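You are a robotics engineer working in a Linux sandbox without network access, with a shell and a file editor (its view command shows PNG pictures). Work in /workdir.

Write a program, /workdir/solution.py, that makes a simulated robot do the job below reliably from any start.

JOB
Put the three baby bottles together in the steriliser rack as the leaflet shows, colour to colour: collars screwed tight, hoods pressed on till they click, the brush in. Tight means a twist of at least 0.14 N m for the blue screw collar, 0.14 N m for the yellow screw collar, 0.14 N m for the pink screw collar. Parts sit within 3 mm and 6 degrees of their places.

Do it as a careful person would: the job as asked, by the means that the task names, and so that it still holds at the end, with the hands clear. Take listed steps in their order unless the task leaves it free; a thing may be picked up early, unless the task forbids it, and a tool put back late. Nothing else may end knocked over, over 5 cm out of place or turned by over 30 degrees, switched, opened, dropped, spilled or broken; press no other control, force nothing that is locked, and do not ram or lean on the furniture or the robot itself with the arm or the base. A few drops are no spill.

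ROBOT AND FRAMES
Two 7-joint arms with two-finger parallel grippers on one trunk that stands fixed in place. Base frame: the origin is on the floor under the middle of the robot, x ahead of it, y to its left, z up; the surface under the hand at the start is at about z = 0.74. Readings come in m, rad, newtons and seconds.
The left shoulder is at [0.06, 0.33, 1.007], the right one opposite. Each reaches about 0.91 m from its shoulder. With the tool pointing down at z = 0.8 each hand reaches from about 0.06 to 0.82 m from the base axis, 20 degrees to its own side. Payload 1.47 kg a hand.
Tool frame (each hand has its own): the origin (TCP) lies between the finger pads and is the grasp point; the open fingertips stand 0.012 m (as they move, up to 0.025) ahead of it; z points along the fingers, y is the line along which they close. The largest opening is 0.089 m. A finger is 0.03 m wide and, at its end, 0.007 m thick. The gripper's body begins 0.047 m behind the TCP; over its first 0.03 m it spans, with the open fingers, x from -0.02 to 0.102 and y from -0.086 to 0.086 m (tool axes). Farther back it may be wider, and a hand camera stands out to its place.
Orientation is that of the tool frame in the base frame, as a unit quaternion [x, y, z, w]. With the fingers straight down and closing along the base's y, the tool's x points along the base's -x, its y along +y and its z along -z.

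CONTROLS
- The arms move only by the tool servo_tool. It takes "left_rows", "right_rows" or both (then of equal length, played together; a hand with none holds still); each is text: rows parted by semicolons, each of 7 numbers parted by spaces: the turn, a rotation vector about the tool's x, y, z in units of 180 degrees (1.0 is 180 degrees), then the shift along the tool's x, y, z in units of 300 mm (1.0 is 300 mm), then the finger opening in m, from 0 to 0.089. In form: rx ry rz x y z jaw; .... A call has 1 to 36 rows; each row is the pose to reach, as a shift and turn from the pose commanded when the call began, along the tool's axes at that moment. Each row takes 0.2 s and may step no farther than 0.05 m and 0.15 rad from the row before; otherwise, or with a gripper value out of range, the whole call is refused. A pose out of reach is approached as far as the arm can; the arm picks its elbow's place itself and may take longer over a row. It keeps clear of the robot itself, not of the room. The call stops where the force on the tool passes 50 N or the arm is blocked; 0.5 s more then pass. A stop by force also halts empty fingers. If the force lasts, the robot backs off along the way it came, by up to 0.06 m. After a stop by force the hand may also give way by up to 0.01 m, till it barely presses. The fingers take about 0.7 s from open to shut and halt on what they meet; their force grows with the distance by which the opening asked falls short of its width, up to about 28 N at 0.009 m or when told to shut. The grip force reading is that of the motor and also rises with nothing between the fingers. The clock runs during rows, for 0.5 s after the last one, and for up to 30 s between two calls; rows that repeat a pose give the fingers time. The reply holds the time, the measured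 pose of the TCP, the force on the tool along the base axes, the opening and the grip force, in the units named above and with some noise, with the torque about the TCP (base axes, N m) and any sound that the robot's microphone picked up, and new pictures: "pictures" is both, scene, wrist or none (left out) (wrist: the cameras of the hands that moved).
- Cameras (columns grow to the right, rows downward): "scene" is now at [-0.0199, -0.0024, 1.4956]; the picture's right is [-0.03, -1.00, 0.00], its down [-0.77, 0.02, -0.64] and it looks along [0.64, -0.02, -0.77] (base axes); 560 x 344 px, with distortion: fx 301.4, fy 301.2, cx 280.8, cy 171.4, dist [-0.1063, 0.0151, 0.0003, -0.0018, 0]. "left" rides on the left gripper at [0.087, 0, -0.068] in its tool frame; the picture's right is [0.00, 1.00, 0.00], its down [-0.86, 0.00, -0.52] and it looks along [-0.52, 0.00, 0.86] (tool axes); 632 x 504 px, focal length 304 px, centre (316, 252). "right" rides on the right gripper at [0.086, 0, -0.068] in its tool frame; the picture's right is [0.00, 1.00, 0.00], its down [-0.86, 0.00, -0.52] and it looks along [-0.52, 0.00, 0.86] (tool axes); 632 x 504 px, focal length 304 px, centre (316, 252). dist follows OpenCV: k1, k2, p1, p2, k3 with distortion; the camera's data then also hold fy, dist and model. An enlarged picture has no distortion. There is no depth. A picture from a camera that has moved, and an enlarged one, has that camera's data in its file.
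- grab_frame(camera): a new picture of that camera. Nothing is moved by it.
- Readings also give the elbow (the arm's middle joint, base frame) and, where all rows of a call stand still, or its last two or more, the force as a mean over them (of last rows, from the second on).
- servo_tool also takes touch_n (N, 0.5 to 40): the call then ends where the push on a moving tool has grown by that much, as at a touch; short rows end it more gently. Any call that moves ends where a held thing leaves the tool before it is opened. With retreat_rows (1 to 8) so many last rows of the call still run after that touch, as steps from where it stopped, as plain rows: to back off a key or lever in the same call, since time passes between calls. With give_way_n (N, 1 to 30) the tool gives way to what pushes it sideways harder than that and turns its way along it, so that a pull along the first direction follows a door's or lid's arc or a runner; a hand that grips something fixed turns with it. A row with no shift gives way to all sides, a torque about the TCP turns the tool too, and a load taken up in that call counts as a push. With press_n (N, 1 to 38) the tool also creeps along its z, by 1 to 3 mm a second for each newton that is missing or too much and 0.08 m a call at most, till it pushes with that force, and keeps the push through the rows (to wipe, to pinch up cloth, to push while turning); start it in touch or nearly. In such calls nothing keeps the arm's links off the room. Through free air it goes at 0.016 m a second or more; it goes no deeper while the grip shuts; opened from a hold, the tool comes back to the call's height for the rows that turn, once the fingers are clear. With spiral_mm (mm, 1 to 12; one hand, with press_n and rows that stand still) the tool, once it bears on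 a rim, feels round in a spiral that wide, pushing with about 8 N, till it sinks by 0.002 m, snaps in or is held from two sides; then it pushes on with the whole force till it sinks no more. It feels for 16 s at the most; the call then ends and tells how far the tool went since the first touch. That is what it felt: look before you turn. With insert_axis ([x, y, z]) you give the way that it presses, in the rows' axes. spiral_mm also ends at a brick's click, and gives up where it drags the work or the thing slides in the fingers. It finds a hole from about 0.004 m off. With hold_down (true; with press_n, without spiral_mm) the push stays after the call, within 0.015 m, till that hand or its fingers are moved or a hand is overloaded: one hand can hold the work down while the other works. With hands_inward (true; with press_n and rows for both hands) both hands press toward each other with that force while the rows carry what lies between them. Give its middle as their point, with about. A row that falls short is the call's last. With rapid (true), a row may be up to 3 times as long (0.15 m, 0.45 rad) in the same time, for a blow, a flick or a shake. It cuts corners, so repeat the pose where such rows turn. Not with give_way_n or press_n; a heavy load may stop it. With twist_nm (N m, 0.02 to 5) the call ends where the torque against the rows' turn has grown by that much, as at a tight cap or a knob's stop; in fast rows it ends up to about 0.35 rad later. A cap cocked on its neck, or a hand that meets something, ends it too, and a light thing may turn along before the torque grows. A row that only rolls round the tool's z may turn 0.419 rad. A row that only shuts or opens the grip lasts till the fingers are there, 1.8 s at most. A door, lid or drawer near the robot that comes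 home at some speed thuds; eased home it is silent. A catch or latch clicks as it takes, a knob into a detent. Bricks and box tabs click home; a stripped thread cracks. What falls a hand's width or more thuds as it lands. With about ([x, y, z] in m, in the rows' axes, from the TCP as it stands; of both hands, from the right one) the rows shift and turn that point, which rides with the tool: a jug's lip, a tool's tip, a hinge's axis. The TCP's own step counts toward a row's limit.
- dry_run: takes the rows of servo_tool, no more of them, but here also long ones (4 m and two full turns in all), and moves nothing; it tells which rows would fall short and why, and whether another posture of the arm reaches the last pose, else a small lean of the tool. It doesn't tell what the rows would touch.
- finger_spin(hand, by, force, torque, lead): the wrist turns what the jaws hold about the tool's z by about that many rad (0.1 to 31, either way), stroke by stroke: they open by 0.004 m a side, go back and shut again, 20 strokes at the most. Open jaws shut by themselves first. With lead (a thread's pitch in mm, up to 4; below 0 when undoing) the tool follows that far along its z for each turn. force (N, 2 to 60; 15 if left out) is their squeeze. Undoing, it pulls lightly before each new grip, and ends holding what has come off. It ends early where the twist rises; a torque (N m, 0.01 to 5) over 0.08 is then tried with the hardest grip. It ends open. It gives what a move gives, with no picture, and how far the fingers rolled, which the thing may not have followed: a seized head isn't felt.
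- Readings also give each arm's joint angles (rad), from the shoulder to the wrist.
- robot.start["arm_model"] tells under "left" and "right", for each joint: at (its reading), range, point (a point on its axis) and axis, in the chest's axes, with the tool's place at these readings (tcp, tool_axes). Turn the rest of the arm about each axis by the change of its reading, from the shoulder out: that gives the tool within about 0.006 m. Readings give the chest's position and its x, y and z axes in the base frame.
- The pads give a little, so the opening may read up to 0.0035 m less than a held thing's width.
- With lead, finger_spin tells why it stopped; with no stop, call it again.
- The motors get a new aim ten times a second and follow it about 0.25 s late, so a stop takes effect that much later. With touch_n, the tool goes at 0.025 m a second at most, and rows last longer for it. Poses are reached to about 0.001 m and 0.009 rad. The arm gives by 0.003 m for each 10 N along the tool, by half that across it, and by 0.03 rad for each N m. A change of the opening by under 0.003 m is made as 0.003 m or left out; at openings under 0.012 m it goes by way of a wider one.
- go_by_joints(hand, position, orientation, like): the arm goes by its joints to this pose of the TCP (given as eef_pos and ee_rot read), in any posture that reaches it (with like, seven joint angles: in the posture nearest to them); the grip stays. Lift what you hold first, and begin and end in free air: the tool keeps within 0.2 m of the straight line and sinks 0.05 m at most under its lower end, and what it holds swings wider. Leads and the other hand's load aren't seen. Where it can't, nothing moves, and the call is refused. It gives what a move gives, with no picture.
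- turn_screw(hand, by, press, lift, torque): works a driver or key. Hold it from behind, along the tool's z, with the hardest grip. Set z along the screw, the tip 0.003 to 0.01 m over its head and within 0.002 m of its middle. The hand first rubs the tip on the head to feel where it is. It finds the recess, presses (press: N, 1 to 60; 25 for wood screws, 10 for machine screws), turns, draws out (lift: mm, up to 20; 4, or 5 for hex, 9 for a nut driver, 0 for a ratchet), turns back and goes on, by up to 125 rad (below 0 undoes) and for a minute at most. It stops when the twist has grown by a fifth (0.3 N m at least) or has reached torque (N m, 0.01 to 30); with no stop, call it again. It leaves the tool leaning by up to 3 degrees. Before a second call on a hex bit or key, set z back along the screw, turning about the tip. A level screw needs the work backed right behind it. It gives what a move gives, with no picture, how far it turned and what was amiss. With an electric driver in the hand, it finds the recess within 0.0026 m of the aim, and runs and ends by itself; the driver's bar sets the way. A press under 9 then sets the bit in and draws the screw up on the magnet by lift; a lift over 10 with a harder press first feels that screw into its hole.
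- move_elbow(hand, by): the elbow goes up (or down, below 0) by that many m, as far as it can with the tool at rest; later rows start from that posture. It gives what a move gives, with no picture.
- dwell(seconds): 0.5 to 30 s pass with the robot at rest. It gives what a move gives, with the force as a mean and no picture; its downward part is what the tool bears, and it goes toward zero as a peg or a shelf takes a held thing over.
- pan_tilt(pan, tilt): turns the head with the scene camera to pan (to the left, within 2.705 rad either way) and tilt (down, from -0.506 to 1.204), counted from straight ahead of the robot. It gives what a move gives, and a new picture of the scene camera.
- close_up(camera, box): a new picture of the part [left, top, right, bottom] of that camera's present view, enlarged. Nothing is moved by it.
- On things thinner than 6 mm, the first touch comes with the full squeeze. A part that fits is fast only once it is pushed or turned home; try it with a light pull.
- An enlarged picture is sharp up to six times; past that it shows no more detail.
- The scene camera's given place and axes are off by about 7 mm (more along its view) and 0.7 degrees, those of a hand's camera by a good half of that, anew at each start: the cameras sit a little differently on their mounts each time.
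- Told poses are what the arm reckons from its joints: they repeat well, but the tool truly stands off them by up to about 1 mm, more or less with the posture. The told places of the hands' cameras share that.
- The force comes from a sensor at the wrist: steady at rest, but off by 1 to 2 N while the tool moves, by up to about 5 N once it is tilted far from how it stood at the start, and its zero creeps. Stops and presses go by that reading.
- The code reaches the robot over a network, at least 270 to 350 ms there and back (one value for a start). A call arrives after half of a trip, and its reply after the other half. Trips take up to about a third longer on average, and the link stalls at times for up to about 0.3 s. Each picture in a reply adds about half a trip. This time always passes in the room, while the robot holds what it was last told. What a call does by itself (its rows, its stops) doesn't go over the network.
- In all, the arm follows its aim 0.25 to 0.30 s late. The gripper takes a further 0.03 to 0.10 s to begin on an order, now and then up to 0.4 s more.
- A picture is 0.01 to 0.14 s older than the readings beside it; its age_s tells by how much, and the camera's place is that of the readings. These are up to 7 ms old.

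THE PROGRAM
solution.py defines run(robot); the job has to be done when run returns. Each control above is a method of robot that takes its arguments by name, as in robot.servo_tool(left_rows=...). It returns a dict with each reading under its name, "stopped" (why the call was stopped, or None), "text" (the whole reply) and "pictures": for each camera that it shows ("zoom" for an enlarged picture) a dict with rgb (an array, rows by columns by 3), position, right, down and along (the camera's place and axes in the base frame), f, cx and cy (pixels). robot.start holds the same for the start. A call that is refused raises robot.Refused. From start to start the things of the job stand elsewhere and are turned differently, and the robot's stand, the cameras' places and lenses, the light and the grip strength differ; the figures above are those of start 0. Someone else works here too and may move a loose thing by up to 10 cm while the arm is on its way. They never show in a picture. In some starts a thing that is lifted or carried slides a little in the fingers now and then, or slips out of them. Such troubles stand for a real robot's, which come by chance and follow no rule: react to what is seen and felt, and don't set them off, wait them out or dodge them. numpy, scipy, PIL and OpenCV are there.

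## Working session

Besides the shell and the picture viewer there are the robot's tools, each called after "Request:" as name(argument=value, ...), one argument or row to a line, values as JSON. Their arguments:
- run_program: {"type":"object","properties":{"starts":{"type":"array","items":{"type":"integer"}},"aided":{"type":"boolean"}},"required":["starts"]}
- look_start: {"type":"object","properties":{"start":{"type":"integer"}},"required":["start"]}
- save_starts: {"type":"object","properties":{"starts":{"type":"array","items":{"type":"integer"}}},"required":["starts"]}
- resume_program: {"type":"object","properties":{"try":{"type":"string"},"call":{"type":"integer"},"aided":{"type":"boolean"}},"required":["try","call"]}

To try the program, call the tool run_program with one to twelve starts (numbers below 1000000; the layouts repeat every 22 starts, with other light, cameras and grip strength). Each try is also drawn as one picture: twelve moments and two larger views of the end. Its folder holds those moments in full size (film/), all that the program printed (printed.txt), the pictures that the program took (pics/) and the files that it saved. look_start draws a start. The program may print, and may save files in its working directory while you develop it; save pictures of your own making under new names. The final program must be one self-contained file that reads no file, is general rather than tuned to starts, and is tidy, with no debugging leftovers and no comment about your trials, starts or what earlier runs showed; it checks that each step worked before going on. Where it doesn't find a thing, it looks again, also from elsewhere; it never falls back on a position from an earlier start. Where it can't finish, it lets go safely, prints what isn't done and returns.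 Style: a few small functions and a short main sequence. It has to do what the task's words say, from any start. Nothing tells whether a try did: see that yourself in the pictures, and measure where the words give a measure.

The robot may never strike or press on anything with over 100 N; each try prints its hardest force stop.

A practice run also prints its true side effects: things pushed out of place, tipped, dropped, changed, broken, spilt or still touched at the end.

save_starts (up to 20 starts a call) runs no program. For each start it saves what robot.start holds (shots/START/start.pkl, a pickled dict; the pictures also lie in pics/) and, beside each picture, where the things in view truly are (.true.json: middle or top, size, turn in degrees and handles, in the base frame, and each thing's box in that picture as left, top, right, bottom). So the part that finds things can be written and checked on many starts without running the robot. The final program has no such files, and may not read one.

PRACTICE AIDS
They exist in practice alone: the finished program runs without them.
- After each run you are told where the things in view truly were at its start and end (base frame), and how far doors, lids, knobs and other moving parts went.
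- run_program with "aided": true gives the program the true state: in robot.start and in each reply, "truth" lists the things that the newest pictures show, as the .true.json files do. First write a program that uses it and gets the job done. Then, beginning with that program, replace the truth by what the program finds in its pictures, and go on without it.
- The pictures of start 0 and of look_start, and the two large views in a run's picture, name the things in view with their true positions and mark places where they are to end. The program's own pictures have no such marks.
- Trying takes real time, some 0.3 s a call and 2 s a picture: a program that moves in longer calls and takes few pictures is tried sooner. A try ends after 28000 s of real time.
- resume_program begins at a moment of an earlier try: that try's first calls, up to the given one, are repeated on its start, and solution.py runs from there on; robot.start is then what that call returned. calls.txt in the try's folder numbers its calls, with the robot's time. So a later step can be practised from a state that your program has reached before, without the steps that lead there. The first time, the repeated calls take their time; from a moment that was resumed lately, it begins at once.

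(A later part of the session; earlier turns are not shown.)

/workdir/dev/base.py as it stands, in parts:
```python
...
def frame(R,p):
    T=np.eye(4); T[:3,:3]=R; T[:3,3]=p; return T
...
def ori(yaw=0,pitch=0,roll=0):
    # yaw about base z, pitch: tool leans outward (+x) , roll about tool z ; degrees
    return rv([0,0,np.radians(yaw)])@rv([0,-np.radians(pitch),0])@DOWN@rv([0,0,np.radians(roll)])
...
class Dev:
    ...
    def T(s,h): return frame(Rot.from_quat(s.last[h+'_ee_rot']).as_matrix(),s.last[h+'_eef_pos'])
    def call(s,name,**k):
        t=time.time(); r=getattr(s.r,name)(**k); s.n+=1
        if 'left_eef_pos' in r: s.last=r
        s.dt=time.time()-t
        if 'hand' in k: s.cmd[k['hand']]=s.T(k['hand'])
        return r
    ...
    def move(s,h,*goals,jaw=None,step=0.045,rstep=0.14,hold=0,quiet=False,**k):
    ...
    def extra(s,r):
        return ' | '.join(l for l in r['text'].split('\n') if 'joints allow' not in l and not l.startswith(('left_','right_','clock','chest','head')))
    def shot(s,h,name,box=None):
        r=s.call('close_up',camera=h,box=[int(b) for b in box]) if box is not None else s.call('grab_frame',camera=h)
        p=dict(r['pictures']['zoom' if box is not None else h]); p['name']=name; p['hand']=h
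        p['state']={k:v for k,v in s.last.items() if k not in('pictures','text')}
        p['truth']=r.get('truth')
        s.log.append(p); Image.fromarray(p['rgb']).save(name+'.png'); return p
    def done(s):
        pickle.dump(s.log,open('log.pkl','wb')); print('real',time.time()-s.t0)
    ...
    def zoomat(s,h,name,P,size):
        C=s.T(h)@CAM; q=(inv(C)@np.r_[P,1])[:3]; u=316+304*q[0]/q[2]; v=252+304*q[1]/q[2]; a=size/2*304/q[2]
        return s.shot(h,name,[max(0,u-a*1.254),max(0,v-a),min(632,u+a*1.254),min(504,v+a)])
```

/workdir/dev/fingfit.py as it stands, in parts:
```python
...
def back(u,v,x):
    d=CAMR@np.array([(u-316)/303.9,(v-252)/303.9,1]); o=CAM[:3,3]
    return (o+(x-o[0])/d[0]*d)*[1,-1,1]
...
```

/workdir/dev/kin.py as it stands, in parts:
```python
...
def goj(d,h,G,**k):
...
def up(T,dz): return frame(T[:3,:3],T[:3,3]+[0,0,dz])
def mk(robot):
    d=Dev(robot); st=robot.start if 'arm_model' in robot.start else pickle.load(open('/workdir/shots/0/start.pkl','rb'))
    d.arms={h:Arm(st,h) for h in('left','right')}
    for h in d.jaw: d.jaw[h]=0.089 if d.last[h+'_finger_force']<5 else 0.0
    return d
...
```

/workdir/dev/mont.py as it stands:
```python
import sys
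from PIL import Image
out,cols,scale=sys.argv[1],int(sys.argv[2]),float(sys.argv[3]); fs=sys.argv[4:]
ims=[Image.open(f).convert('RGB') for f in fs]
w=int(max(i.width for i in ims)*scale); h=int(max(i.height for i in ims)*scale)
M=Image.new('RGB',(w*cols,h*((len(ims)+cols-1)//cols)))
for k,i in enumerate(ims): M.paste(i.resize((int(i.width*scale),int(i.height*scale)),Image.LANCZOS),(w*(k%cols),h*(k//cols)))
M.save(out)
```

```bash
cd /workdir; grep -v "stop=False" runs/014_start7/printed.txt | cut -c1-200; python3 dev/mont.py v.png 3 0.62 runs/014_start7/n{1,2,4,5,6,7}.png; tail -2 runs/014_start7/calls.txt
```

```text
#3 goj right t=46.4 dt=2.1 real=1.4 err=[ 0.1 -0.5 -0.3] [-0.    0.04 -0.09] dq=[ 0.2478 -0.0013 -0.246   0.0011 -0.0055 -0.008  -0.0011] e=0.0000 None 
#9 left t=58.9 real=6.3 p=[0.5438, 0.1034, 0.8973] err=[  0.8  -0.6 -12.3] [-0.23  0.    0.11] F=[0.0, 0.1, 0.6] M=[-0.04, -0.05, 0.0] w=0.0389 g=27.2 stop=True stopped in row 1 (left hand): the force
    vent tube [0.706, 0.466, 0.766] yaw 96.0 tilt 74
    vent tube [0.641, 0.313, 0.766] yaw 127.0 tilt 74
    vent tube [0.543, 0.104, 0.851] yaw -28.0 tilt 0
#19 left t=74.9 real=5.3 p=[0.5432, 0.1022, 0.9193] err=[  0.2   0.6 -25.3] [ 0.11 -0.11  0.11] F=[0.0, 0.2, 0.4] M=[-0.02, 0.0, 0.0] w=0.0209 g=27.6 stop=True stopped in row 1 (left hand): the force 
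    rubber teat [0.543, 0.104, 0.897] yaw -159.0 tilt 0
    rubber teat [0.569, 0.275, 0.773] yaw 83.0 tilt 0
    rubber teat [0.681, 0.381, 0.773] yaw 15.0 tilt 0
    teat brush [0.605, 0.056, 0.816] yaw 90.0 tilt 0
#24 goj left t=83.1 dt=4.7 real=6.2 err=[ 0.6  0.2 -0.2] [ 0.24 -0.09  0.06] dq=[ 0.0121 -0.0046 -0.0139  0.0013  0.002  -0.002   0.0002] e=0.0000 None 
#25 goj right t=86.7 dt=3.6 real=5.4 err=[ 0.3 -0.5  0.1] [ 0.    0.   -0.34] dq=[ 0.1441  0.0027 -0.1429 -0.0026  0.0021  0.0003 -0.0059] e=0.0000 None 
#31 right t=99.2 real=9.5 p=[0.5424, 0.1028, 0.8911] err=[ -0.6   0.  -10.1] [ 0.  0. -0.] F=[-0.1, 0.4, 0.5] M=[-0.01, -0.04, 0.01] w=0.0529 g=27.9 stop=True stopped in row 1 (right hand): the force 
real 126.93695068359375
55 99.2 s servo_tool
56 99.6 s close_up
```

View /workdir/v.png

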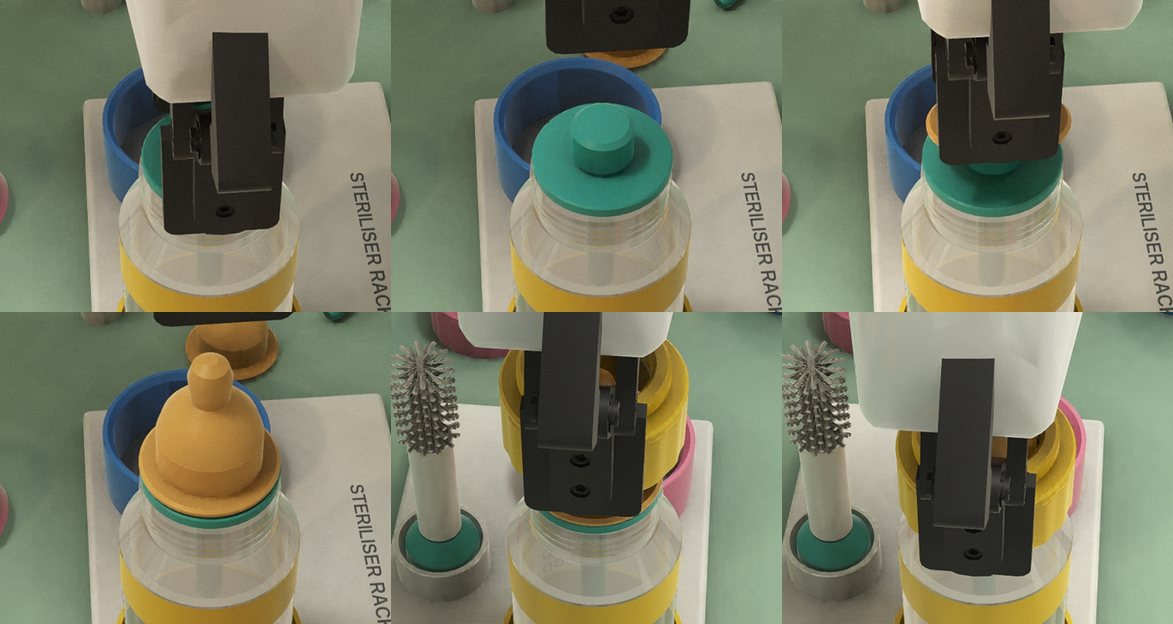

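```bash
cd /workdir/dev
cat >> kin.py <<'E'
def roll(d,h,ang,step=.3,jaw=None,dz=0,hold=0,**k):
    if jaw is not None: d.jaw[h]=jaw
    n=max(1,int(np.ceil(abs(ang)/step)))
    rows=['0 0 %.6f 0 0 %.6f %.4f'%(ang*(i+1)/n/np.pi,dz*(i+1)/n/.3,d.jaw[h]) for i in range(n)]; rows+=rows[-1:]*hold
    r=d.call('servo_tool',**{h+'_rows':';'.join(rows)},**k); d.cmd[h]=d.T(h)
    print(f"#{d.n} roll {ang} t={r['clock']} real={d.dt:.1f} p={r[h+'_eef_pos']} q7={r[h+'_joint angles'][6]} F={r[h+'_ft_force']} M={r[h+'_moment']} w={r[h+'_grip_width']} {d.extra(r)[:200]}")
    return r
def ys(d,col='yellow'):
    print('     ',[(t['name'].split()[-1],t['centre'],t['yaw'],t['tilt']) for t in d.last.get('truth',[]) if (col in t['name'] and t['centre'][2]>.8) or 'rack' in t['name']])
E
cat > e6.py <<'E'
def run(robot):
    d=mk(robot); Y=np.array([.543,.1028]); h='right'; top=.872; c=[*Y,top+.0]
    r=roll(d,h,0,press_n=20,hold=3); ys(d)
    for i in range(4):
        r=roll(d,h,1.5,press_n=20,twist_nm=.2); ys(d)
        r=roll(d,h,1.5,press_n=20,twist_nm=.2); ys(d)
        roll(d,h,0,jaw=.064); roll(d,h,-3,step=.41); roll(d,h,0,jaw=0); ys(d)
    d.zoomat('left','s1',c,.14)
    d.done()
E
cat base.py kin.py e6.py > ../solution.py
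```

```text
(no output)
```

Request:
resume_program(
  try="014_start7",
  call=55,
  aided=true,
)

```text
start 7: the program ran to its end; ended at 138 s after 22 calls; force stops 1, the hardest at 56 N; side effects: baby collar yellow is still touched; picture: runs/015_start7/film.png
truly, at the start (base frame, m): blue baby bottle middle [0.727, -0.112, 0.808], turned -14.0 degrees; vent tube middle [0.706, 0.464, 0.766], turned 96.0 degrees; rubber teat middle [0.491, 0.338, 0.773], turned -165.0 degrees; yellow baby bottle middle [0.693, 0.088, 0.808], turned 15.0 degrees; vent tube middle [0.642, 0.311, 0.766], turned 127.0 degrees; rubber teat middle [0.569, 0.275, 0.773], turned 83.0 degrees; pink baby bottle middle [0.697, -0.246, 0.808], turned 79.0 degrees; vent tube middle [0.451, 0.074, 0.777], turned -28.0 degrees; rubber teat middle [0.681, 0.381, 0.773], turned 15.0 degrees; teat brush middle [0.723, 0.023, 0.808], turned 90.0 degrees; blue screw collar middle [0.469, -0.133, 0.766], turned 142.0 degrees; blue bottle hood middle [0.759, 0.384, 0.773], turned 32.0 degrees; yellow screw collar middle [0.516, -0.263, 0.766], turned 84.0 degrees; yellow bottle hood middle [0.609, -0.294, 0.773], turned 117.0 degrees; pink screw collar middle [0.608, -0.092, 0.766], turned 90.0 degrees; pink bottle hood middle [0.442, 0.19, 0.769], turned -2.0 degrees
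truly, at the end (base frame, m): blue baby bottle middle [0.727, -0.112, 0.808], turned -14.0 degrees; vent tube middle [0.705, 0.466, 0.766], turned 96.0 degrees; rubber teat middle [0.547, 0.105, 0.897], turned -176.0 degrees; yellow baby bottle middle [0.545, 0.106, 0.816], turned 6.0 degrees; vent tube middle [0.641, 0.313, 0.766], turned 127.0 degrees; rubber teat middle [0.569, 0.275, 0.773], turned 83.0 degrees; vent tube middle [0.545, 0.105, 0.852], turned -71.0 degrees; rubber teat middle [0.681, 0.381, 0.773], turned 15.0 degrees; teat brush middle [0.604, 0.057, 0.816], turned 88.0 degrees; blue screw collar middle [0.469, -0.133, 0.766], turned 142.0 degrees; blue bottle hood middle [0.759, 0.384, 0.773], turned 32.0 degrees; yellow screw collar middle [0.546, 0.105, 0.877], turned 76.0 degrees; pink screw collar middle [0.608, -0.092, 0.766], turned 90.0 degrees; pink bottle hood middle [0.442, 0.19, 0.769], turned -2.0 degrees; steriliser rack middle [0.566, 0.105, 0.77], turned -92.0 degrees; green drying board middle [0.618, 0.103, 0.769], turned -90.0 degrees
the commanded pose is now the measured one
      [('bottle', [0.541, 0.103, 0.816], 27.0, 1), ('collar', [0.542, 0.103, 0.878], 131.0, 1)]
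#13 roll 1.5 t=122.5 real=5.3 p=[0.5477, 0.1049, 0.87] q7=0.541 F=[0.0, -1.0, 0.4] M=[-0.06, 0.02, 0.01] w=0.0518 stops so far: 1, the hardest at 56 N | stopped in row 3 (right hand): the torque grew by the amount asked; the commanded pose is now the measured one
      [('bottle', [0.541, 0.104, 0.817], 12.0, 2), ('collar', [0.543, 0.104, 0.878], 114.0, 2)]
#14 roll 0 t=123.8 real=6.5 p=[0.5476, 0.1049, 0.8708] q7=0.538 F=[-0.3, -0.1, 1.7] M=[0.03, -0.02, 0.01] w=0.0641 stops so far: 1, the hardest at 56 N
#15 roll -3 t=126.2 real=15.2 p=[0.5479, 0.1052, 0.8709] q7=-2.25 F=[0.0, 0.0, 1.1] M=[0.01, 0.02, 0.01] w=0.0641 stops so far: 1, the hardest at 56 N
#16 roll 0 t=128.2 real=8.7 p=[0.5476, 0.1034, 0.8719] q7=-2.246 F=[-1.4, -2.2, 4.5] M=[-0.22, 0.02, 0.01] w=0.0515 stops so far: 1, the hardest at 56 N
      [('bottle', [0.542, 0.104, 0.817], 16.0, 3), ('collar', [0.545, 0.103, 0.878], 131.0, 3)]
#17 roll 1.5 t=129.7 real=5.6 p=[0.547, 0.1029, 0.8707] q7=-1.745 F=[0.3, 1.5, 0.2] M=[0.11, -0.02, 0.0] w=0.0515 stops so far: 1, the hardest at 56 N | stopped in row 4 (right hand): the torque grew by the amount asked; the commanded pose is now the measured one
      [('bottle', [0.544, 0.105, 0.816], 18.0, 1), ('collar', [0.544, 0.105, 0.877], 100.0, 1)]
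#18 roll 1.5 t=131.1 real=6.8 p=[0.5462, 0.1025, 0.8705] q7=-1.321 F=[-1.4, -0.2, 1.8] M=[-0.01, 0.07, -0.03] w=0.0515 stops so far: 1, the hardest at 56 N | stopped in row 3 (right hand): the torque grew by the amount asked; the commanded pose is now the measured one
      [('bottle', [0.544, 0.105, 0.816], 3.0, 1), ('collar', [0.545, 0.106, 0.877], 75.0, 1)]
#19 roll 0 t=132.4 real=6.1 p=[0.5466, 0.1032, 0.8707] q7=-1.318 F=[-0.6, -0.4, 1.9] M=[0.05, -0.03, 0.01] w=0.0637 stops so far: 1, the hardest at 56 N
#20 roll -3 t=135.7 real=12.1 p=[0.5459, 0.1006, 0.8713] q7=-3.061 F=[-0.3, 0.0, 1.3] M=[0.01, -0.02, -0.01] w=0.0637 right hand out of reach, approached as far as the arm can: row 7 (row 7: joint 7 at its end (1 is at the shoulder); short by 0.002 m and 0.384 rad) | stops so far: 1, the hardest at 56 N
#21 roll 0 t=137.7 real=9.9 p=[0.5439, 0.1026, 0.8731] q7=-3.061 F=[-2.5, 0.8, 3.6] M=[0.06, 0.11, 0.03] w=0.0529 stops so far: 1, the hardest at 56 N
      [('bottle', [0.545, 0.106, 0.816], 6.0, 1), ('collar', [0.546, 0.105, 0.877], 76.0, 1)]
real 202.5482795238495
```

```bash
cd /workdir; head -22 runs/015_start7/printed.txt | cut -c1-260
```

```text
#1 roll 0 t=100.9 real=7.6 p=[0.5448, 0.1039, 0.8911] q7=0.777 F=[-3.5, -3.3, 18.6] M=[-0.3, 0.05, -0.04] w=0.0529 
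      [('bottle', [0.544, 0.103, 0.816], 30.0, 1), ('collar', [0.546, 0.104, 0.88], 85.0, 1)]
#2 roll 1.5 t=102.7 real=10.7 p=[0.5439, 0.104, 0.8875] q7=2.171 F=[-5.7, -4.3, 18.0] M=[-0.17, 0.33, 0.03] w=0.0526 
      [('bottle', [0.544, 0.104, 0.816], 29.0, 1), ('collar', [0.544, 0.104, 0.879], 1.0, 0)]
#3 roll 1.5 t=104.7 real=12.2 p=[0.5378, 0.1036, 0.8701] q7=3.081 F=[-2.4, -1.3, 3.0] M=[-0.1, 0.04, -0.01] w=0.0515 right hand out of reach, approached as far as the arm can: row 5 (row 5: joint 7 at its end (1 is at the shoulder); short by 0.0 m and 0.157 ra
      [('bottle', [0.54, 0.104, 0.816], 27.0, 0), ('collar', [0.541, 0.104, 0.879], -63.0, 0)]
#4 roll 0 t=106.3 real=10.9 p=[0.5381, 0.1034, 0.871] q7=3.081 F=[-0.7, 0.1, 1.4] M=[-0.03, -0.08, 0.0] w=0.0641 stops so far: 1, the hardest at 56 N
#5 roll -3 t=108.8 real=15.4 p=[0.5386, 0.1035, 0.8706] q7=0.272 F=[0.0, 0.0, 2.4] M=[0.0, -0.01, -0.01] w=0.0641 stops so far: 1, the hardest at 56 N
#6 roll 0 t=110.5 real=9.8 p=[0.5386, 0.1037, 0.8707] q7=0.271 F=[0.0, -0.1, 2.6] M=[-0.01, 0.01, 0.01] w=0.0526 stops so far: 1, the hardest at 56 N
      [('bottle', [0.54, 0.104, 0.816], 28.0, 0), ('collar', [0.54, 0.104, 0.879], -63.0, 0)]
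#7 roll 1.5 t=112.4 real=11.7 p=[0.5401, 0.1066, 0.8694] q7=1.677 F=[-4.0, -1.0, 19.4] M=[0.17, 0.03, 0.05] w=0.0526 stops so far: 1, the hardest at 56 N
      [('bottle', [0.541, 0.104, 0.816], 27.0, 1), ('collar', [0.541, 0.105, 0.878], -149.0, 1)]
#8 roll 1.5 t=113.6 real=8.1 p=[0.5405, 0.1062, 0.8698] q7=1.806 F=[-0.2, -1.1, 2.0] M=[-0.05, -0.05, -0.02] w=0.0526 stops so far: 1, the hardest at 56 N | stopped in row 2 (right hand): the torque grew by the amount asked; the commanded pose is now the measu
      [('bottle', [0.541, 0.104, 0.816], 28.0, 1), ('collar', [0.541, 0.104, 0.878], -157.0, 1)]
#9 roll 0 t=114.9 real=6.3 p=[0.5403, 0.1068, 0.8701] q7=1.803 F=[-0.3, -0.5, 1.8] M=[0.03, -0.03, 0.0] w=0.0637 stops so far: 1, the hardest at 56 N
#10 roll -3 t=117.3 real=12.9 p=[0.5408, 0.1071, 0.8702] q7=-1.0 F=[-0.2, -0.2, 1.6] M=[0.02, -0.02, -0.01] w=0.0637 stops so far: 1, the hardest at 56 N
#11 roll 0 t=119.1 real=8.9 p=[0.5404, 0.1072, 0.8708] q7=-1.002 F=[-1.1, -0.3, 3.0] M=[0.01, 0.05, -0.01] w=0.0526 stops so far: 1, the hardest at 56 N
      [('bottle', [0.541, 0.104, 0.816], 29.0, 0), ('collar', [0.541, 0.104, 0.878], -156.0, 0)]
#12 roll 1.5 t=121.2 real=9.2 p=[0.5452, 0.105, 0.87] q7=0.209 F=[-0.3, -1.0, 2.3] M=[-0.12, -0.04, -0.02] w=0.0526 stops so far: 1, the hardest at 56 N | stopped in row 5 (right hand): the torque grew by the amount asked; the commanded pose is now the measure
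      [('bottle', [0.541, 0.103, 0.816], 27.0, 1), ('collar', [0.542, 0.103, 0.878], 131.0, 1)]
#13 roll 1.5 t=122.5 real=5.3 p=[0.5477, 0.1049, 0.87] q7=0.541 F=[0.0, -1.0, 0.4] M=[-0.06, 0.02, 0.01] w=0.0518 stops so far: 1, the hardest at 56 N | stopped in row 3 (right hand): the torque grew by the amount asked; the commanded pose is now the measured 
      [('bottle', [0.541, 0.104, 0.817], 12.0, 2), ('collar', [0.543, 0.104, 0.878], 114.0, 2)]
```

```bash
cd /workdir/dev
cat > e6.py <<'E'
def run(robot):
    d=mk(robot); Y=np.array([.543,.1028]); h='right'; top=.872; c=[*Y,top+.0]
    R=ori(-8,78,180); H=frame(R,np.array([*Y,.818])-R[:,2]*.004); back=lambda T,s: frame(T[:3,:3],T[:3,3]-T[:3,2]*s)
    S=d.cmd[h].copy()
    d.move('left',d.cmd['left'],jaw=.068)
    goj(d,'left',up(back(H,.09),.04)); print(d.last['left_joint angles'],d.last['left_elbow'])
    d.move('left',back(H,.06),back(H,.03)); d.move('left',H,touch_n=5); d.move('left',H,jaw=0); ys(d)
    d.shot('scene','sc'); d.shot('left','hl'); d.shot('right','hr')
    r=roll(d,h,.6,step=.15,dz=.0004,twist_nm=.2); ys(d)
    for i in range(7):
        roll(d,h,0,jaw=.062); roll(d,h,-1.3,step=.41); roll(d,h,0,jaw=0)
        r=roll(d,h,1.3,step=.13,dz=.0006,twist_nm=.1); ys(d)
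        if r['stopped']: break
    for i in range(6):
        r=roll(d,h,.05,hold=2); ys(d); print(r['left_moment'],r['left_ft_force'])
        if abs(r['right_moment'][2])>.25: break
    d.done()
E
cat base.py kin.py e6.py > ../solution.py
```

```text
(no output)
```

Request:
resume_program(
  try="014_start7",
  call=55,
  aided=true,
)

```text
start 7: the program ran to its end; ended at 177 s after 43 calls; force stops 0; side effects: baby bottle yellow is still touched; baby collar yellow is still touched; picture: runs/016_start7/film.png
truly, at the start (base frame, m): blue baby bottle middle [0.727, -0.112, 0.808], turned -14.0 degrees; vent tube middle [0.706, 0.464, 0.766], turned 96.0 degrees; rubber teat middle [0.491, 0.338, 0.773], turned -165.0 degrees; yellow baby bottle middle [0.693, 0.088, 0.808], turned 15.0 degrees; vent tube middle [0.642, 0.311, 0.766], turned 127.0 degrees; rubber teat middle [0.569, 0.275, 0.773], turned 83.0 degrees; pink baby bottle middle [0.697, -0.246, 0.808], turned 79.0 degrees; vent tube middle [0.451, 0.074, 0.777], turned -28.0 degrees; rubber teat middle [0.681, 0.381, 0.773], turned 15.0 degrees; teat brush middle [0.723, 0.023, 0.808], turned 90.0 degrees; blue screw collar middle [0.469, -0.133, 0.766], turned 142.0 degrees; blue bottle hood middle [0.759, 0.384, 0.773], turned 32.0 degrees; yellow screw collar middle [0.516, -0.263, 0.766], turned 84.0 degrees; yellow bottle hood middle [0.609, -0.294, 0.773], turned 117.0 degrees; pink screw collar middle [0.608, -0.092, 0.766], turned 90.0 degrees; pink bottle hood middle [0.442, 0.19, 0.769], turned -2.0 degrees
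truly, at the end (base frame, m): blue baby bottle middle [0.727, -0.112, 0.808], turned -14.0 degrees; vent tube middle [0.706, 0.466, 0.766], turned 96.0 degrees; rubber teat middle [0.544, 0.103, 0.897], turned -158.0 degrees; yellow baby bottle middle [0.544, 0.103, 0.816], turned 31.0 degrees; vent tube middle [0.641, 0.313, 0.766], turned 127.0 degrees; rubber teat middle [0.569, 0.275, 0.773], turned 83.0 degrees; pink baby bottle middle [0.697, -0.246, 0.808], turned 79.0 degrees; vent tube middle [0.544, 0.103, 0.852], turned -27.0 degrees; rubber teat middle [0.681, 0.381, 0.773], turned 15.0 degrees; teat brush middle [0.605, 0.056, 0.816], turned 90.0 degrees; blue screw collar middle [0.469, -0.133, 0.766], turned 142.0 degrees; blue bottle hood middle [0.759, 0.384, 0.773], turned 32.0 degrees; yellow screw collar middle [0.544, 0.103, 0.875], turned -127.0 degrees; yellow bottle hood middle [0.609, -0.294, 0.773], turned 117.0 degrees; pink screw collar middle [0.608, -0.092, 0.766], turned 90.0 degrees; steriliser rack middle [0.566, 0.103, 0.77], turned -90.0 degrees
0.103, 0.816], 31.0, 0), ('collar', [0.544, 0.102, 0.876], -36.0, 0), ('rack', [0.566, 0.103, 0.77], -90.0, 0)]
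#34 roll 0 t=161.5 real=4.8 p=[0.5429, 0.103, 0.8872] q7=1.328 F=[-0.1, -0.1, 0.0] M=[0.01, -0.01, 0.0] w=0.0623 
#35 roll -1.3 t=163.2 real=4.7 p=[0.5433, 0.1028, 0.8873] q7=0.112 F=[-0.2, -0.1, 0.0] M=[0.03, -0.04, 0.0] w=0.0623 
#36 roll 0 t=164.9 real=5.0 p=[0.5432, 0.1028, 0.8875] q7=0.115 F=[-0.1, -0.1, -0.1] M=[0.02, -0.02, 0.01] w=0.0529 
#37 roll 1.3 t=167.8 real=11.1 p=[0.543, 0.1032, 0.8869] q7=1.332 F=[0.4, 1.1, -0.1] M=[0.01, 0.0, 0.01] w=0.0529 
      [('bottle', [0.544, 0.103, 0.816], 31.0, 0), ('collar', [0.544, 0.102, 0.875], -111.0, 0), ('rack', [0.566, 0.103, 0.77], -90.0, 0)]
#38 roll 0.05 t=169.2 real=6.4 p=[0.5431, 0.1034, 0.8869] q7=1.375 F=[0.3, 1.0, -0.2] M=[0.01, 0.01, 0.02] w=0.0529 
      [('bottle', [0.544, 0.103, 0.816], 31.0, 0), ('collar', [0.544, 0.103, 0.875], -113.0, 0), ('rack', [0.566, 0.103, 0.77], -90.0, 0)]
[0.02, -0.08, -0.02] [-0.7, -1.3, 0.2]
#39 roll 0.05 t=170.7 real=6.1 p=[0.543, 0.103, 0.8869] q7=1.419 F=[0.4, 2.4, 0.0] M=[0.06, -0.02, 0.02] w=0.0529 
      [('bottle', [0.544, 0.103, 0.816], 31.0, 0), ('collar', [0.544, 0.102, 0.875], -116.0, 0), ('rack', [0.566, 0.103, 0.77], -90.0, 0)]
[0.1, -0.08, -0.02] [-0.7, -2.1, 0.6]
#40 roll 0.05 t=172.1 real=5.8 p=[0.5431, 0.1034, 0.8869] q7=1.468 F=[0.5, 1.8, 0.1] M=[0.03, 0.0, 0.02] w=0.0529 
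      [('bottle', [0.544, 0.103, 0.816], 31.0, 0), ('collar', [0.544, 0.103, 0.875], -119.0, 0), ('rack', [0.566, 0.103, 0.77], -90.0, 0)]
[0.04, -0.07, -0.02] [-1.0, -1.5, 0.6]
#41 roll 0.05 t=173.6 real=5.7 p=[0.543, 0.1031, 0.8869] q7=1.51 F=[0.6, 2.4, -0.2] M=[0.04, -0.02, 0.02] w=0.0529 
      [('bottle', [0.544, 0.103, 0.816], 31.0, 0), ('collar', [0.544, 0.102, 0.875], -122.0, 0), ('rack', [0.566, 0.103, 0.77], -90.0, 0)]
[0.11, -0.09, -0.02] [-1.0, -2.1, 0.7]
#42 roll 0.05 t=175.0 real=8.3 p=[0.5431, 0.1033, 0.8868] q7=1.56 F=[0.5, 2.5, 0.0] M=[0.06, 0.0, 0.03] w=0.0529 
      [('bottle', [0.544, 0.103, 0.816], 31.0, 0), ('collar', [0.544, 0.102, 0.875], -125.0, 0), ('rack', [0.566, 0.103, 0.77], -90.0, 0)]
[0.08, -0.1, -0.01] [-1.0, -2.2, 0.5]
#43 roll 0.05 t=176.5 real=8.5 p=[0.5432, 0.1034, 0.8868] q7=1.604 F=[0.1, 1.6, 0.0] M=[-0.03, -0.03, 0.01] w=0.0529 
      [('bottle', [0.544, 0.103, 0.816], 31.0, 0), ('collar', [0.544, 0.102, 0.875], -127.0, 0), ('rack', [0.566, 0.103, 0.77], -90.0, 0)]
[0.05, -0.11, -0.01] [-0.9, -1.9, 0.3]
real 323.13403606414795
```

```bash
cd /workdir; grep -v "roll 0 \|roll -1.3" runs/016_start7/printed.txt | head -20 | cut -c1-220;  python3 dev/mont.py v.png 3 0.8 runs/016_start7/{sc,hl,hr}.png
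```

```text
#1 left t=100.5 real=4.8 p=[0.5236, 0.3252, 1.0819] err=[0. 0. 0.] [0. 0. 0.] F=[-0.1, 0.2, 0.2] M=[0.0, -0.07, 0.01] w=0.068 g=0.1 stop=False 
#2 goj left t=105.2 dt=4.7 real=20.6 err=[-0.3 -0.1  0.2] [ 0.01 -0.12 -0.03] dq=[ 0.0155 -0.0011 -0.0172  0.0012 -0.0003  0.007   0.0085] e=0.0000 None 
[0.902, 0.658, -0.026, 2.717, 0.719, -1.525, 0.169] [0.1981, 0.157, 1.2071]
#3 left t=106.7 real=5.9 p=[0.5106, 0.1078, 0.8249] err=[-0.1 -0.4  0.5] [0.02 0.03 0.14] F=[-0.4, -0.1, 0.2] M=[-0.03, -0.04, 0.06] w=0.068 g=0.0 stop=False 
#4 left t=108.8 real=7.2 p=[0.5389, 0.1038, 0.8189] err=[ 0.  -0.4 -0.3] [ 0.09 -0.13  0.04] F=[-0.2, 0.0, -0.1] M=[-0.04, -0.07, 0.02] w=0.068 g=0.1 stop=False 
#5 left t=110.5 real=6.5 p=[0.5389, 0.103, 0.8193] err=[ 0.4  0.4 -0.3] [-0.15  0.04 -0.01] F=[-1.8, -0.9, -0.1] M=[-0.07, -0.07, 0.01] w=0.0544 g=28.0 stop=False 
      [('bottle', [0.544, 0.103, 0.816], 31.0, 0), ('collar', [0.544, 0.103, 0.88], 84.0, 0)]
#9 roll 0.6 t=114.3 real=12.4 p=[0.5432, 0.1032, 0.8907] q7=1.33 F=[0.2, 0.1, -0.3] M=[0.02, 0.0, 0.04] w=0.0529 
      [('bottle', [0.544, 0.103, 0.816], 31.0, 0), ('collar', [0.544, 0.103, 0.88], 50.0, 0), ('rack', [0.566, 0.103, 0.77], -90.0, 0)]
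#13 roll 1.3 t=121.9 real=15.9 p=[0.5429, 0.1033, 0.8904] q7=1.33 F=[0.5, 0.8, 0.6] M=[0.0, 0.0, 0.03] w=0.0529 
      [('bottle', [0.544, 0.103, 0.816], 31.0, 0), ('collar', [0.544, 0.103, 0.879], -24.0, 0), ('rack', [0.566, 0.103, 0.77], -90.0, 0)]
#17 roll 1.3 t=129.5 real=10.5 p=[0.5432, 0.1031, 0.8898] q7=1.33 F=[0.4, 0.7, 1.9] M=[0.01, 0.02, 0.01] w=0.0526 
      [('bottle', [0.544, 0.103, 0.816], 31.0, 0), ('collar', [0.544, 0.103, 0.878], -99.0, 0), ('rack', [0.566, 0.103, 0.77], -90.0, 0)]
#21 roll 1.3 t=137.4 real=12.8 p=[0.5428, 0.1032, 0.8891] q7=1.328 F=[0.5, 1.0, 0.0] M=[0.0, -0.01, 0.03] w=0.0526 
      [('bottle', [0.544, 0.103, 0.816], 31.0, 0), ('collar', [0.544, 0.103, 0.878], -173.0, 0), ('rack', [0.566, 0.103, 0.77], -90.0, 0)]
#25 roll 1.3 t=144.9 real=16.2 p=[0.5427, 0.1032, 0.8887] q7=1.328 F=[0.5, 1.2, 0.2] M=[0.01, -0.02, 0.0] w=0.0529 
      [('bottle', [0.544, 0.103, 0.816], 31.0, 0), ('collar', [0.544, 0.102, 0.877], 113.0, 0), ('rack', [0.566, 0.103, 0.77], -90.0, 0)]
#29 roll 1.3 t=152.5 real=9.6 p=[0.5427, 0.1034, 0.8874] q7=1.326 F=[0.4, 1.0, 0.0] M=[0.01, 0.01, 0.01] w=0.0529 
      [('bottle', [0.544, 0.103, 0.816], 31.0, 0), ('collar', [0.544, 0.102, 0.877], 38.0, 0), ('rack', [0.566, 0.103, 0.77], -90.0, 0)]
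#33 roll 1.3 t=160.2 real=14.0 p=[0.5427, 0.1031, 0.8874] q7=1.325 F=[0.3, 2.1, 0.2] M=[0.07, -0.04, 0.01] w=0.0526 
```

View /workdir/v.png

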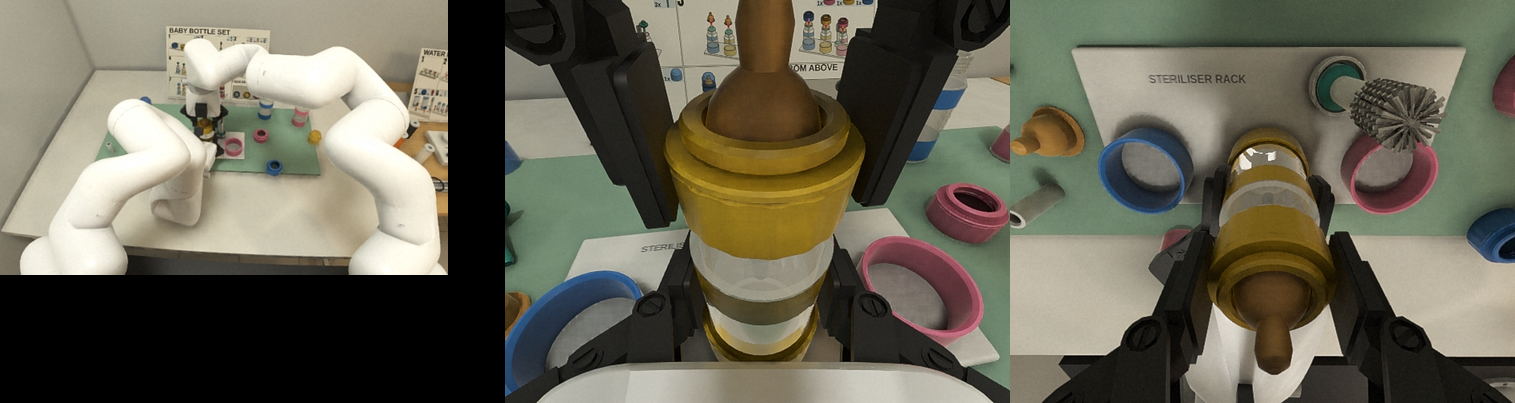

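```bash
cd /workdir/dev
cat > e6.py <<'E'
def run(robot):
    d=mk(robot); Y=np.array([.543,.1028]); h='right'; top=.872; c=[*Y,top+.0]
    for i in range(7):
        roll(d,h,0,jaw=.062); roll(d,h,-1.5,step=.41); roll(d,h,0,jaw=0)
        r=roll(d,h,1.5,step=.13,dz=.0007,twist_nm=.06); ys(d)
        if r['stopped']: break
    for i in range(10):
        r=roll(d,h,.05,hold=2); ys(d); print(r['left_moment'],r['left_ft_force'])
        if abs(r['right_moment'][2])>.25: break
    d.shot('left','hl')
    d.done()
E
cat base.py kin.py e6.py > ../solution.py
```

```text
(no output)
```

Request:
resume_program(
  try="016_start7",
  call=98,
  aided=true,
)

```text
start 7: the program ran to its end; ended at 206 s after 17 calls; force stops 0; side effects: baby bottle yellow is still touched; baby collar yellow is still touched; picture: runs/017_start7/film.png
truly, at the start (base frame, m): blue baby bottle middle [0.727, -0.112, 0.808], turned -14.0 degrees; vent tube middle [0.706, 0.464, 0.766], turned 96.0 degrees; rubber teat middle [0.491, 0.338, 0.773], turned -165.0 degrees; yellow baby bottle middle [0.693, 0.088, 0.808], turned 15.0 degrees; vent tube middle [0.642, 0.311, 0.766], turned 127.0 degrees; rubber teat middle [0.569, 0.275, 0.773], turned 83.0 degrees; pink baby bottle middle [0.697, -0.246, 0.808], turned 79.0 degrees; vent tube middle [0.451, 0.074, 0.777], turned -28.0 degrees; rubber teat middle [0.681, 0.381, 0.773], turned 15.0 degrees; teat brush middle [0.723, 0.023, 0.808], turned 90.0 degrees; blue screw collar middle [0.469, -0.133, 0.766], turned 142.0 degrees; blue bottle hood middle [0.759, 0.384, 0.773], turned 32.0 degrees; yellow screw collar middle [0.516, -0.263, 0.766], turned 84.0 degrees; yellow bottle hood middle [0.609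, -0.294, 0.773], turned 117.0 degrees; pink screw collar middle [0.608, -0.092, 0.766], turned 90.0 degrees; pink bottle hood middle [0.442, 0.19, 0.769], turned -2.0 degrees
truly, at the end (base frame, m): blue baby bottle middle [0.727, -0.112, 0.808], turned -14.0 degrees; rubber teat middle [0.544, 0.103, 0.897], turned -158.0 degrees; yellow baby bottle middle [0.544, 0.103, 0.816], turned 30.0 degrees; vent tube middle [0.641, 0.313, 0.766], turned 127.0 degrees; rubber teat middle [0.569, 0.275, 0.773], turned 83.0 degrees; pink baby bottle middle [0.697, -0.246, 0.808], turned 79.0 degrees; vent tube middle [0.544, 0.103, 0.852], turned -28.0 degrees; teat brush middle [0.605, 0.056, 0.816], turned 90.0 degrees; blue screw collar middle [0.469, -0.133, 0.766], turned 142.0 degrees; blue bottle hood middle [0.759, 0.384, 0.773], turned 32.0 degrees; yellow screw collar middle [0.544, 0.103, 0.874], turned 87.0 degrees; yellow bottle hood middle [0.609, -0.294, 0.773], turned 117.0 degrees; pink screw collar middle [0.608, -0.092, 0.766], turned 90.0 degrees; steriliser rack middle [0.566, 0.103, 0.77], turned -90.0 degrees; green drying board middle [0.618, 0.103, 0.769], turned -90.0 degrees; leaflet middle [0.908, 0.093, 0.873], turned -92.0 degrees
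 M=[0.01, -0.02, -0.01] w=0.0616 
#7 roll 0 t=190.8 real=6.8 p=[0.5428, 0.1028, 0.8855] q7=0.206 F=[0.1, -0.2, -0.2] M=[0.03, 0.02, 0.0] w=0.0518 
#8 roll 1.5 t=193.4 real=17.7 p=[0.5429, 0.1033, 0.8848] q7=0.82 F=[-0.2, 0.3, -0.1] M=[0.03, -0.03, -0.07] w=0.0518 stopped in row 6 (right hand): the torque grew by the amount asked; the commanded pose is now the measured one
      [('bottle', [0.544, 0.103, 0.816], 31.0, 0), ('collar', [0.544, 0.103, 0.874], 109.0, 0)]
#9 roll 0.05 t=194.9 real=10.0 p=[0.543, 0.1033, 0.8848] q7=0.859 F=[0.0, -0.1, 0.1] M=[-0.01, -0.01, 0.09] w=0.0518 
      [('bottle', [0.544, 0.103, 0.816], 31.0, 0), ('collar', [0.544, 0.103, 0.874], 107.0, 0)]
[-0.04, -0.08, -0.08] [0.0, 0.0, -0.1]
#10 roll 0.05 t=196.3 real=9.5 p=[0.543, 0.1033, 0.8848] q7=0.908 F=[-0.1, 0.2, 0.1] M=[-0.01, -0.01, 0.1] w=0.0518 
      [('bottle', [0.544, 0.103, 0.816], 31.0, 0), ('collar', [0.544, 0.103, 0.874], 104.0, 0)]
[-0.04, -0.07, -0.12] [0.0, 0.1, 0.0]
#11 roll 0.05 t=197.8 real=8.3 p=[0.543, 0.1034, 0.8848] q7=0.953 F=[0.0, 0.0, -0.1] M=[-0.02, -0.02, 0.14] w=0.0518 
      [('bottle', [0.544, 0.103, 0.816], 31.0, 0), ('collar', [0.544, 0.103, 0.874], 101.0, 0)]
[-0.05, -0.07, -0.14] [0.0, 0.1, 0.1]
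#12 roll 0.05 t=199.2 real=6.2 p=[0.5429, 0.1034, 0.8847] q7=1.0 F=[0.1, 0.0, -0.3] M=[-0.02, -0.03, 0.17] w=0.0518 
      [('bottle', [0.544, 0.103, 0.816], 30.0, 0), ('collar', [0.544, 0.103, 0.874], 98.0, 0)]
[-0.06, -0.08, -0.17] [-0.1, 0.4, 0.0]
#13 roll 0.05 t=200.7 real=6.3 p=[0.543, 0.1034, 0.8847] q7=1.042 F=[0.2, -0.1, 0.0] M=[0.01, 0.02, 0.15] w=0.0518 
      [('bottle', [0.544, 0.103, 0.816], 30.0, 0), ('collar', [0.544, 0.103, 0.874], 96.0, 0)]
[-0.06, -0.08, -0.16] [0.0, 0.2, -0.1]
#14 roll 0.05 t=202.1 real=6.6 p=[0.543, 0.1034, 0.8847] q7=1.087 F=[-0.2, 0.0, 0.1] M=[0.01, -0.03, 0.22] w=0.0518 
      [('bottle', [0.544, 0.103, 0.816], 30.0, 0), ('collar', [0.544, 0.103, 0.874], 93.0, 0)]
[-0.06, -0.07, -0.21] [0.0, 0.2, 0.0]
#15 roll 0.05 t=203.6 real=10.0 p=[0.543, 0.1035, 0.8847] q7=1.136 F=[0.2, 0.1, 0.1] M=[-0.02, 0.02, 0.2] w=0.0518 
      [('bottle', [0.544, 0.103, 0.816], 30.0, 0), ('collar', [0.544, 0.103, 0.874], 90.0, 0)]
[-0.04, -0.07, -0.2] [0.0, 0.3, 0.1]
#16 roll 0.05 t=205.0 real=9.5 p=[0.543, 0.1035, 0.8846] q7=1.18 F=[-0.2, 0.0, 0.1] M=[-0.03, -0.06, 0.27] w=0.0518 
      [('bottle', [0.544, 0.103, 0.816], 30.0, 0), ('collar', [0.544, 0.103, 0.874], 87.0, 0)]
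[-0.06, -0.07, -0.27] [-0.1, 0.3, 0.0]
real 158.6369526386261
```

```bash
cd /workdir; grep -v "roll 0 \|roll -1.5" runs/017_start7/printed.txt | head -14 | cut -c1-220
```

```text
#4 roll 1.5 t=186.1 real=28.5 p=[0.543, 0.1032, 0.8861] q7=1.609 F=[0.3, 2.2, -0.1] M=[0.04, 0.0, 0.01] w=0.0526 
      [('bottle', [0.544, 0.103, 0.816], 31.0, 0), ('collar', [0.544, 0.102, 0.874], 147.0, 0)]
#8 roll 1.5 t=193.4 real=17.7 p=[0.5429, 0.1033, 0.8848] q7=0.82 F=[-0.2, 0.3, -0.1] M=[0.03, -0.03, -0.07] w=0.0518 stopped in row 6 (right hand): the torque grew by the amount asked; the commanded pose is now the measu
      [('bottle', [0.544, 0.103, 0.816], 31.0, 0), ('collar', [0.544, 0.103, 0.874], 109.0, 0)]
#9 roll 0.05 t=194.9 real=10.0 p=[0.543, 0.1033, 0.8848] q7=0.859 F=[0.0, -0.1, 0.1] M=[-0.01, -0.01, 0.09] w=0.0518 
      [('bottle', [0.544, 0.103, 0.816], 31.0, 0), ('collar', [0.544, 0.103, 0.874], 107.0, 0)]
[-0.04, -0.08, -0.08] [0.0, 0.0, -0.1]
#10 roll 0.05 t=196.3 real=9.5 p=[0.543, 0.1033, 0.8848] q7=0.908 F=[-0.1, 0.2, 0.1] M=[-0.01, -0.01, 0.1] w=0.0518 
      [('bottle', [0.544, 0.103, 0.816], 31.0, 0), ('collar', [0.544, 0.103, 0.874], 104.0, 0)]
[-0.04, -0.07, -0.12] [0.0, 0.1, 0.0]
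#11 roll 0.05 t=197.8 real=8.3 p=[0.543, 0.1034, 0.8848] q7=0.953 F=[0.0, 0.0, -0.1] M=[-0.02, -0.02, 0.14] w=0.0518 
      [('bottle', [0.544, 0.103, 0.816], 31.0, 0), ('collar', [0.544, 0.103, 0.874], 101.0, 0)]
[-0.05, -0.07, -0.14] [0.0, 0.1, 0.1]
#12 roll 0.05 t=199.2 real=6.2 p=[0.5429, 0.1034, 0.8847] q7=1.0 F=[0.1, 0.0, -0.3] M=[-0.02, -0.03, 0.17] w=0.0518 
```

```bash
cd /workdir/dev
cat > e6.py <<'E'
def run(robot):
    d=mk(robot); Y=np.array([.5436,.103]); h='right'; top=.872; c=[*Y,top+.0]
    roll(d,h,0,jaw=.066); R=ori(180)
    d.move(h,frame(R,[*Y,.97])); d.shot('left','h0')
    G=frame(R,[.609,-.294,.752+.027]); d.move(h,up(G,.19),up(G,.05)); d.move(h,G,step=.02); d.move(h,G,jaw=0); d.move(h,up(G,.2))
    P=frame(R,[*Y,.8825+.027]); d.move(h,up(P,.07),up(P,.02),hold=1); d.shot('left','h1'); d.shot('right','h1r')
    d.move(h,up(P,-.003),touch_n=3); d.shot('left','h2')
    A=d.cmd[h]
    for i in range(1,10):
        r=d.move(h,up(A,-.001*i),hold=2)
        if r['right_ft_force'][2]>30: break
    d.shot('left','h3'); ys(d)
    d.done()
E
cat base.py kin.py e6.py > ../solution.py
```

```text
(no output)
```

Request:
resume_program(
  try="017_start7",
  call=114,
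  aided=true,
)

```text
start 7: the program ran to its end; ended at 239 s after 22 calls; force stops 0; side effects: baby bottle yellow is still touched; baby hood yellow is still touched; picture: runs/018_start7/film.png
truly, at the start (base frame, m): blue baby bottle middle [0.727, -0.112, 0.808], turned -14.0 degrees; vent tube middle [0.706, 0.464, 0.766], turned 96.0 degrees; rubber teat middle [0.491, 0.338, 0.773], turned -165.0 degrees; yellow baby bottle middle [0.693, 0.088, 0.808], turned 15.0 degrees; vent tube middle [0.642, 0.311, 0.766], turned 127.0 degrees; rubber teat middle [0.569, 0.275, 0.773], turned 83.0 degrees; pink baby bottle middle [0.697, -0.246, 0.808], turned 79.0 degrees; vent tube middle [0.451, 0.074, 0.777], turned -28.0 degrees; rubber teat middle [0.681, 0.381, 0.773], turned 15.0 degrees; teat brush middle [0.723, 0.023, 0.808], turned 90.0 degrees; blue screw collar middle [0.469, -0.133, 0.766], turned 142.0 degrees; blue bottle hood middle [0.759, 0.384, 0.773], turned 32.0 degrees; yellow screw collar middle [0.516, -0.263, 0.766], turned 84.0 degrees; yellow bottle hood middle [0.609, -0.294, 0.773], turned 117.0 degrees; pink screw collar middle [0.608, -0.092, 0.766], turned 90.0 degrees; pink bottle hood middle [0.442, 0.19, 0.769], turned -2.0 degrees
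truly, at the end (base frame, m): blue baby bottle middle [0.727, -0.112, 0.808], turned -14.0 degrees; yellow baby bottle middle [0.544, 0.103, 0.816], turned 31.0 degrees; vent tube middle [0.641, 0.313, 0.766], turned 127.0 degrees; rubber teat middle [0.569, 0.275, 0.773], turned 83.0 degrees; pink baby bottle middle [0.697, -0.246, 0.808], turned 79.0 degrees; vent tube middle [0.544, 0.103, 0.851], turned -27.0 degrees; teat brush middle [0.605, 0.056, 0.816], turned 90.0 degrees; blue screw collar middle [0.469, -0.133, 0.766], turned 142.0 degrees; blue bottle hood middle [0.759, 0.384, 0.773], turned 32.0 degrees; yellow screw collar middle [0.544, 0.103, 0.874], turned 88.0 degrees; yellow bottle hood middle [0.545, 0.103, 0.905], turned 116.0 degrees; pink screw collar middle [0.608, -0.092, 0.766], turned 90.0 degrees; pink bottle hood middle [0.441, 0.19, 0.769], turned -2.0 degrees; steriliser rack middle [0.566, 0.103, 0.77], turned -90.0 degrees; green drying board middle [0.618, 0.103, 0.769], turned -90.0 degrees; leaflet middle [0.908, 0.093, 0.873], turned -92.0 degrees
] w=0.0662 g=0.2 stop=False 
#6 right t=215.7 real=12.5 p=[0.6078, -0.2946, 0.7788] err=[-1.2  0.6  0.2] [ 0.11 -0.11  0.34] F=[-0.2, -0.1, 0.0] M=[0.01, -0.01, 0.01] w=0.0461 g=26.9 stop=False 
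#7 right t=217.7 real=11.9 p=[0.6073, -0.2944, 0.9789] err=[-1.7  0.4  0.1] [ 0.23 -0.11  0.23] F=[0.0, 0.1, 0.0] M=[-0.02, 0.0, 0.0] w=0.0461 g=26.5 stop=False 
#8 right t=220.9 real=20.5 p=[0.5433, 0.1026, 0.9291] err=[-0.3  0.4  0.4] [ 0.11 -0.11  0.34] F=[0.0, 0.0, 0.0] M=[-0.01, 0.0, 0.02] w=0.049 g=27.8 stop=False 
#11 right t=224.3 real=11.8 p=[0.5434, 0.1033, 0.91] err=[-0.2 -0.3 -3.5] [ 0.11 -0.11  0.23] F=[-0.5, -0.3, 0.9] M=[-0.01, 0.0, 0.0] w=0.0497 g=28.1 stop=True stopped in row 1 (right hand): the force on the tool changed by as much as was asked; the commanded pose now lies on the row's line, as far along as the tool got
#13 right t=226.5 real=7.6 p=[0.5433, 0.1028, 0.9099] err=[-0.1  0.5 -0.9] [0. 0. 0.] F=[-0.4, -0.1, 2.4] M=[0.0, 0.01, 0.01] w=0.0497 g=27.5 stop=False 
#14 right t=228.0 real=6.1 p=[0.5433, 0.1029, 0.9099] err=[-0.1  0.4 -1.9] [0. 0. 0.] F=[-0.5, -0.1, 3.8] M=[-0.03, 0.03, 0.0] w=0.0497 g=27.4 stop=False 
#15 right t=229.4 real=5.4 p=[0.5434, 0.1031, 0.9098] err=[-0.   0.2 -2.8] [0. 0. 0.] F=[-0.9, -0.4, 5.2] M=[-0.06, 0.04, 0.01] w=0.0497 g=28.1 stop=False 
#16 right t=230.9 real=5.4 p=[0.5436, 0.1033, 0.9098] err=[ 0.2 -0.  -3.8] [ 0.    0.11 -0.  ] F=[-1.4, -0.8, 6.6] M=[-0.07, 0.06, 0.0] w=0.0497 g=28.1 stop=False 
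#17 right t=232.3 real=6.8 p=[0.5436, 0.1032, 0.9097] err=[ 0.2  0.1 -4.7] [ 0.11  0.11 -0.  ] F=[-1.5, -0.3, 7.6] M=[-0.07, 0.07, 0.01] w=0.0497 g=28.1 stop=False 
#18 right t=233.8 real=8.4 p=[0.5438, 0.1036, 0.9097] err=[ 0.4 -0.3 -5.7] [ 0.11  0.11 -0.  ] F=[-2.3, -1.6, 9.1] M=[-0.11, 0.1, 0.02] w=0.0497 g=28.1 stop=False 
#19 right t=235.2 real=6.4 p=[0.5438, 0.1035, 0.9097] err=[ 0.4 -0.2 -6.7] [ 0.11  0.11 -0.  ] F=[-2.5, -1.1, 10.2] M=[-0.11, 0.13, 0.01] w=0.0497 g=27.5 stop=False 
#20 right t=236.7 real=8.4 p=[0.5439, 0.1035, 0.9096] err=[ 0.5 -0.2 -7.6] [ 0.23  0.11 -0.  ] F=[-2.9, -1.4, 11.5] M=[-0.11, 0.14, 0.01] w=0.0497 g=27.7 stop=False 
#21 right t=238.1 real=9.0 p=[0.5437, 0.1034, 0.9096] err=[ 0.3 -0.1 -8.6] [ 0.23  0.34 -0.  ] F=[-1.9, -1.2, 11.9] M=[-0.09, 0.09, 0.01] w=0.0497 g=27.7 stop=False 
      [('bottle', [0.544, 0.103, 0.816], 31.0, 0), ('collar', [0.544, 0.103, 0.874], 88.0, 0), ('hood', [0.545, 0.103, 0.905], 116.0, 1), ('rack', [0.566, 0.103, 0.77], -90.0, 0)]
real 170.31949830055237
```

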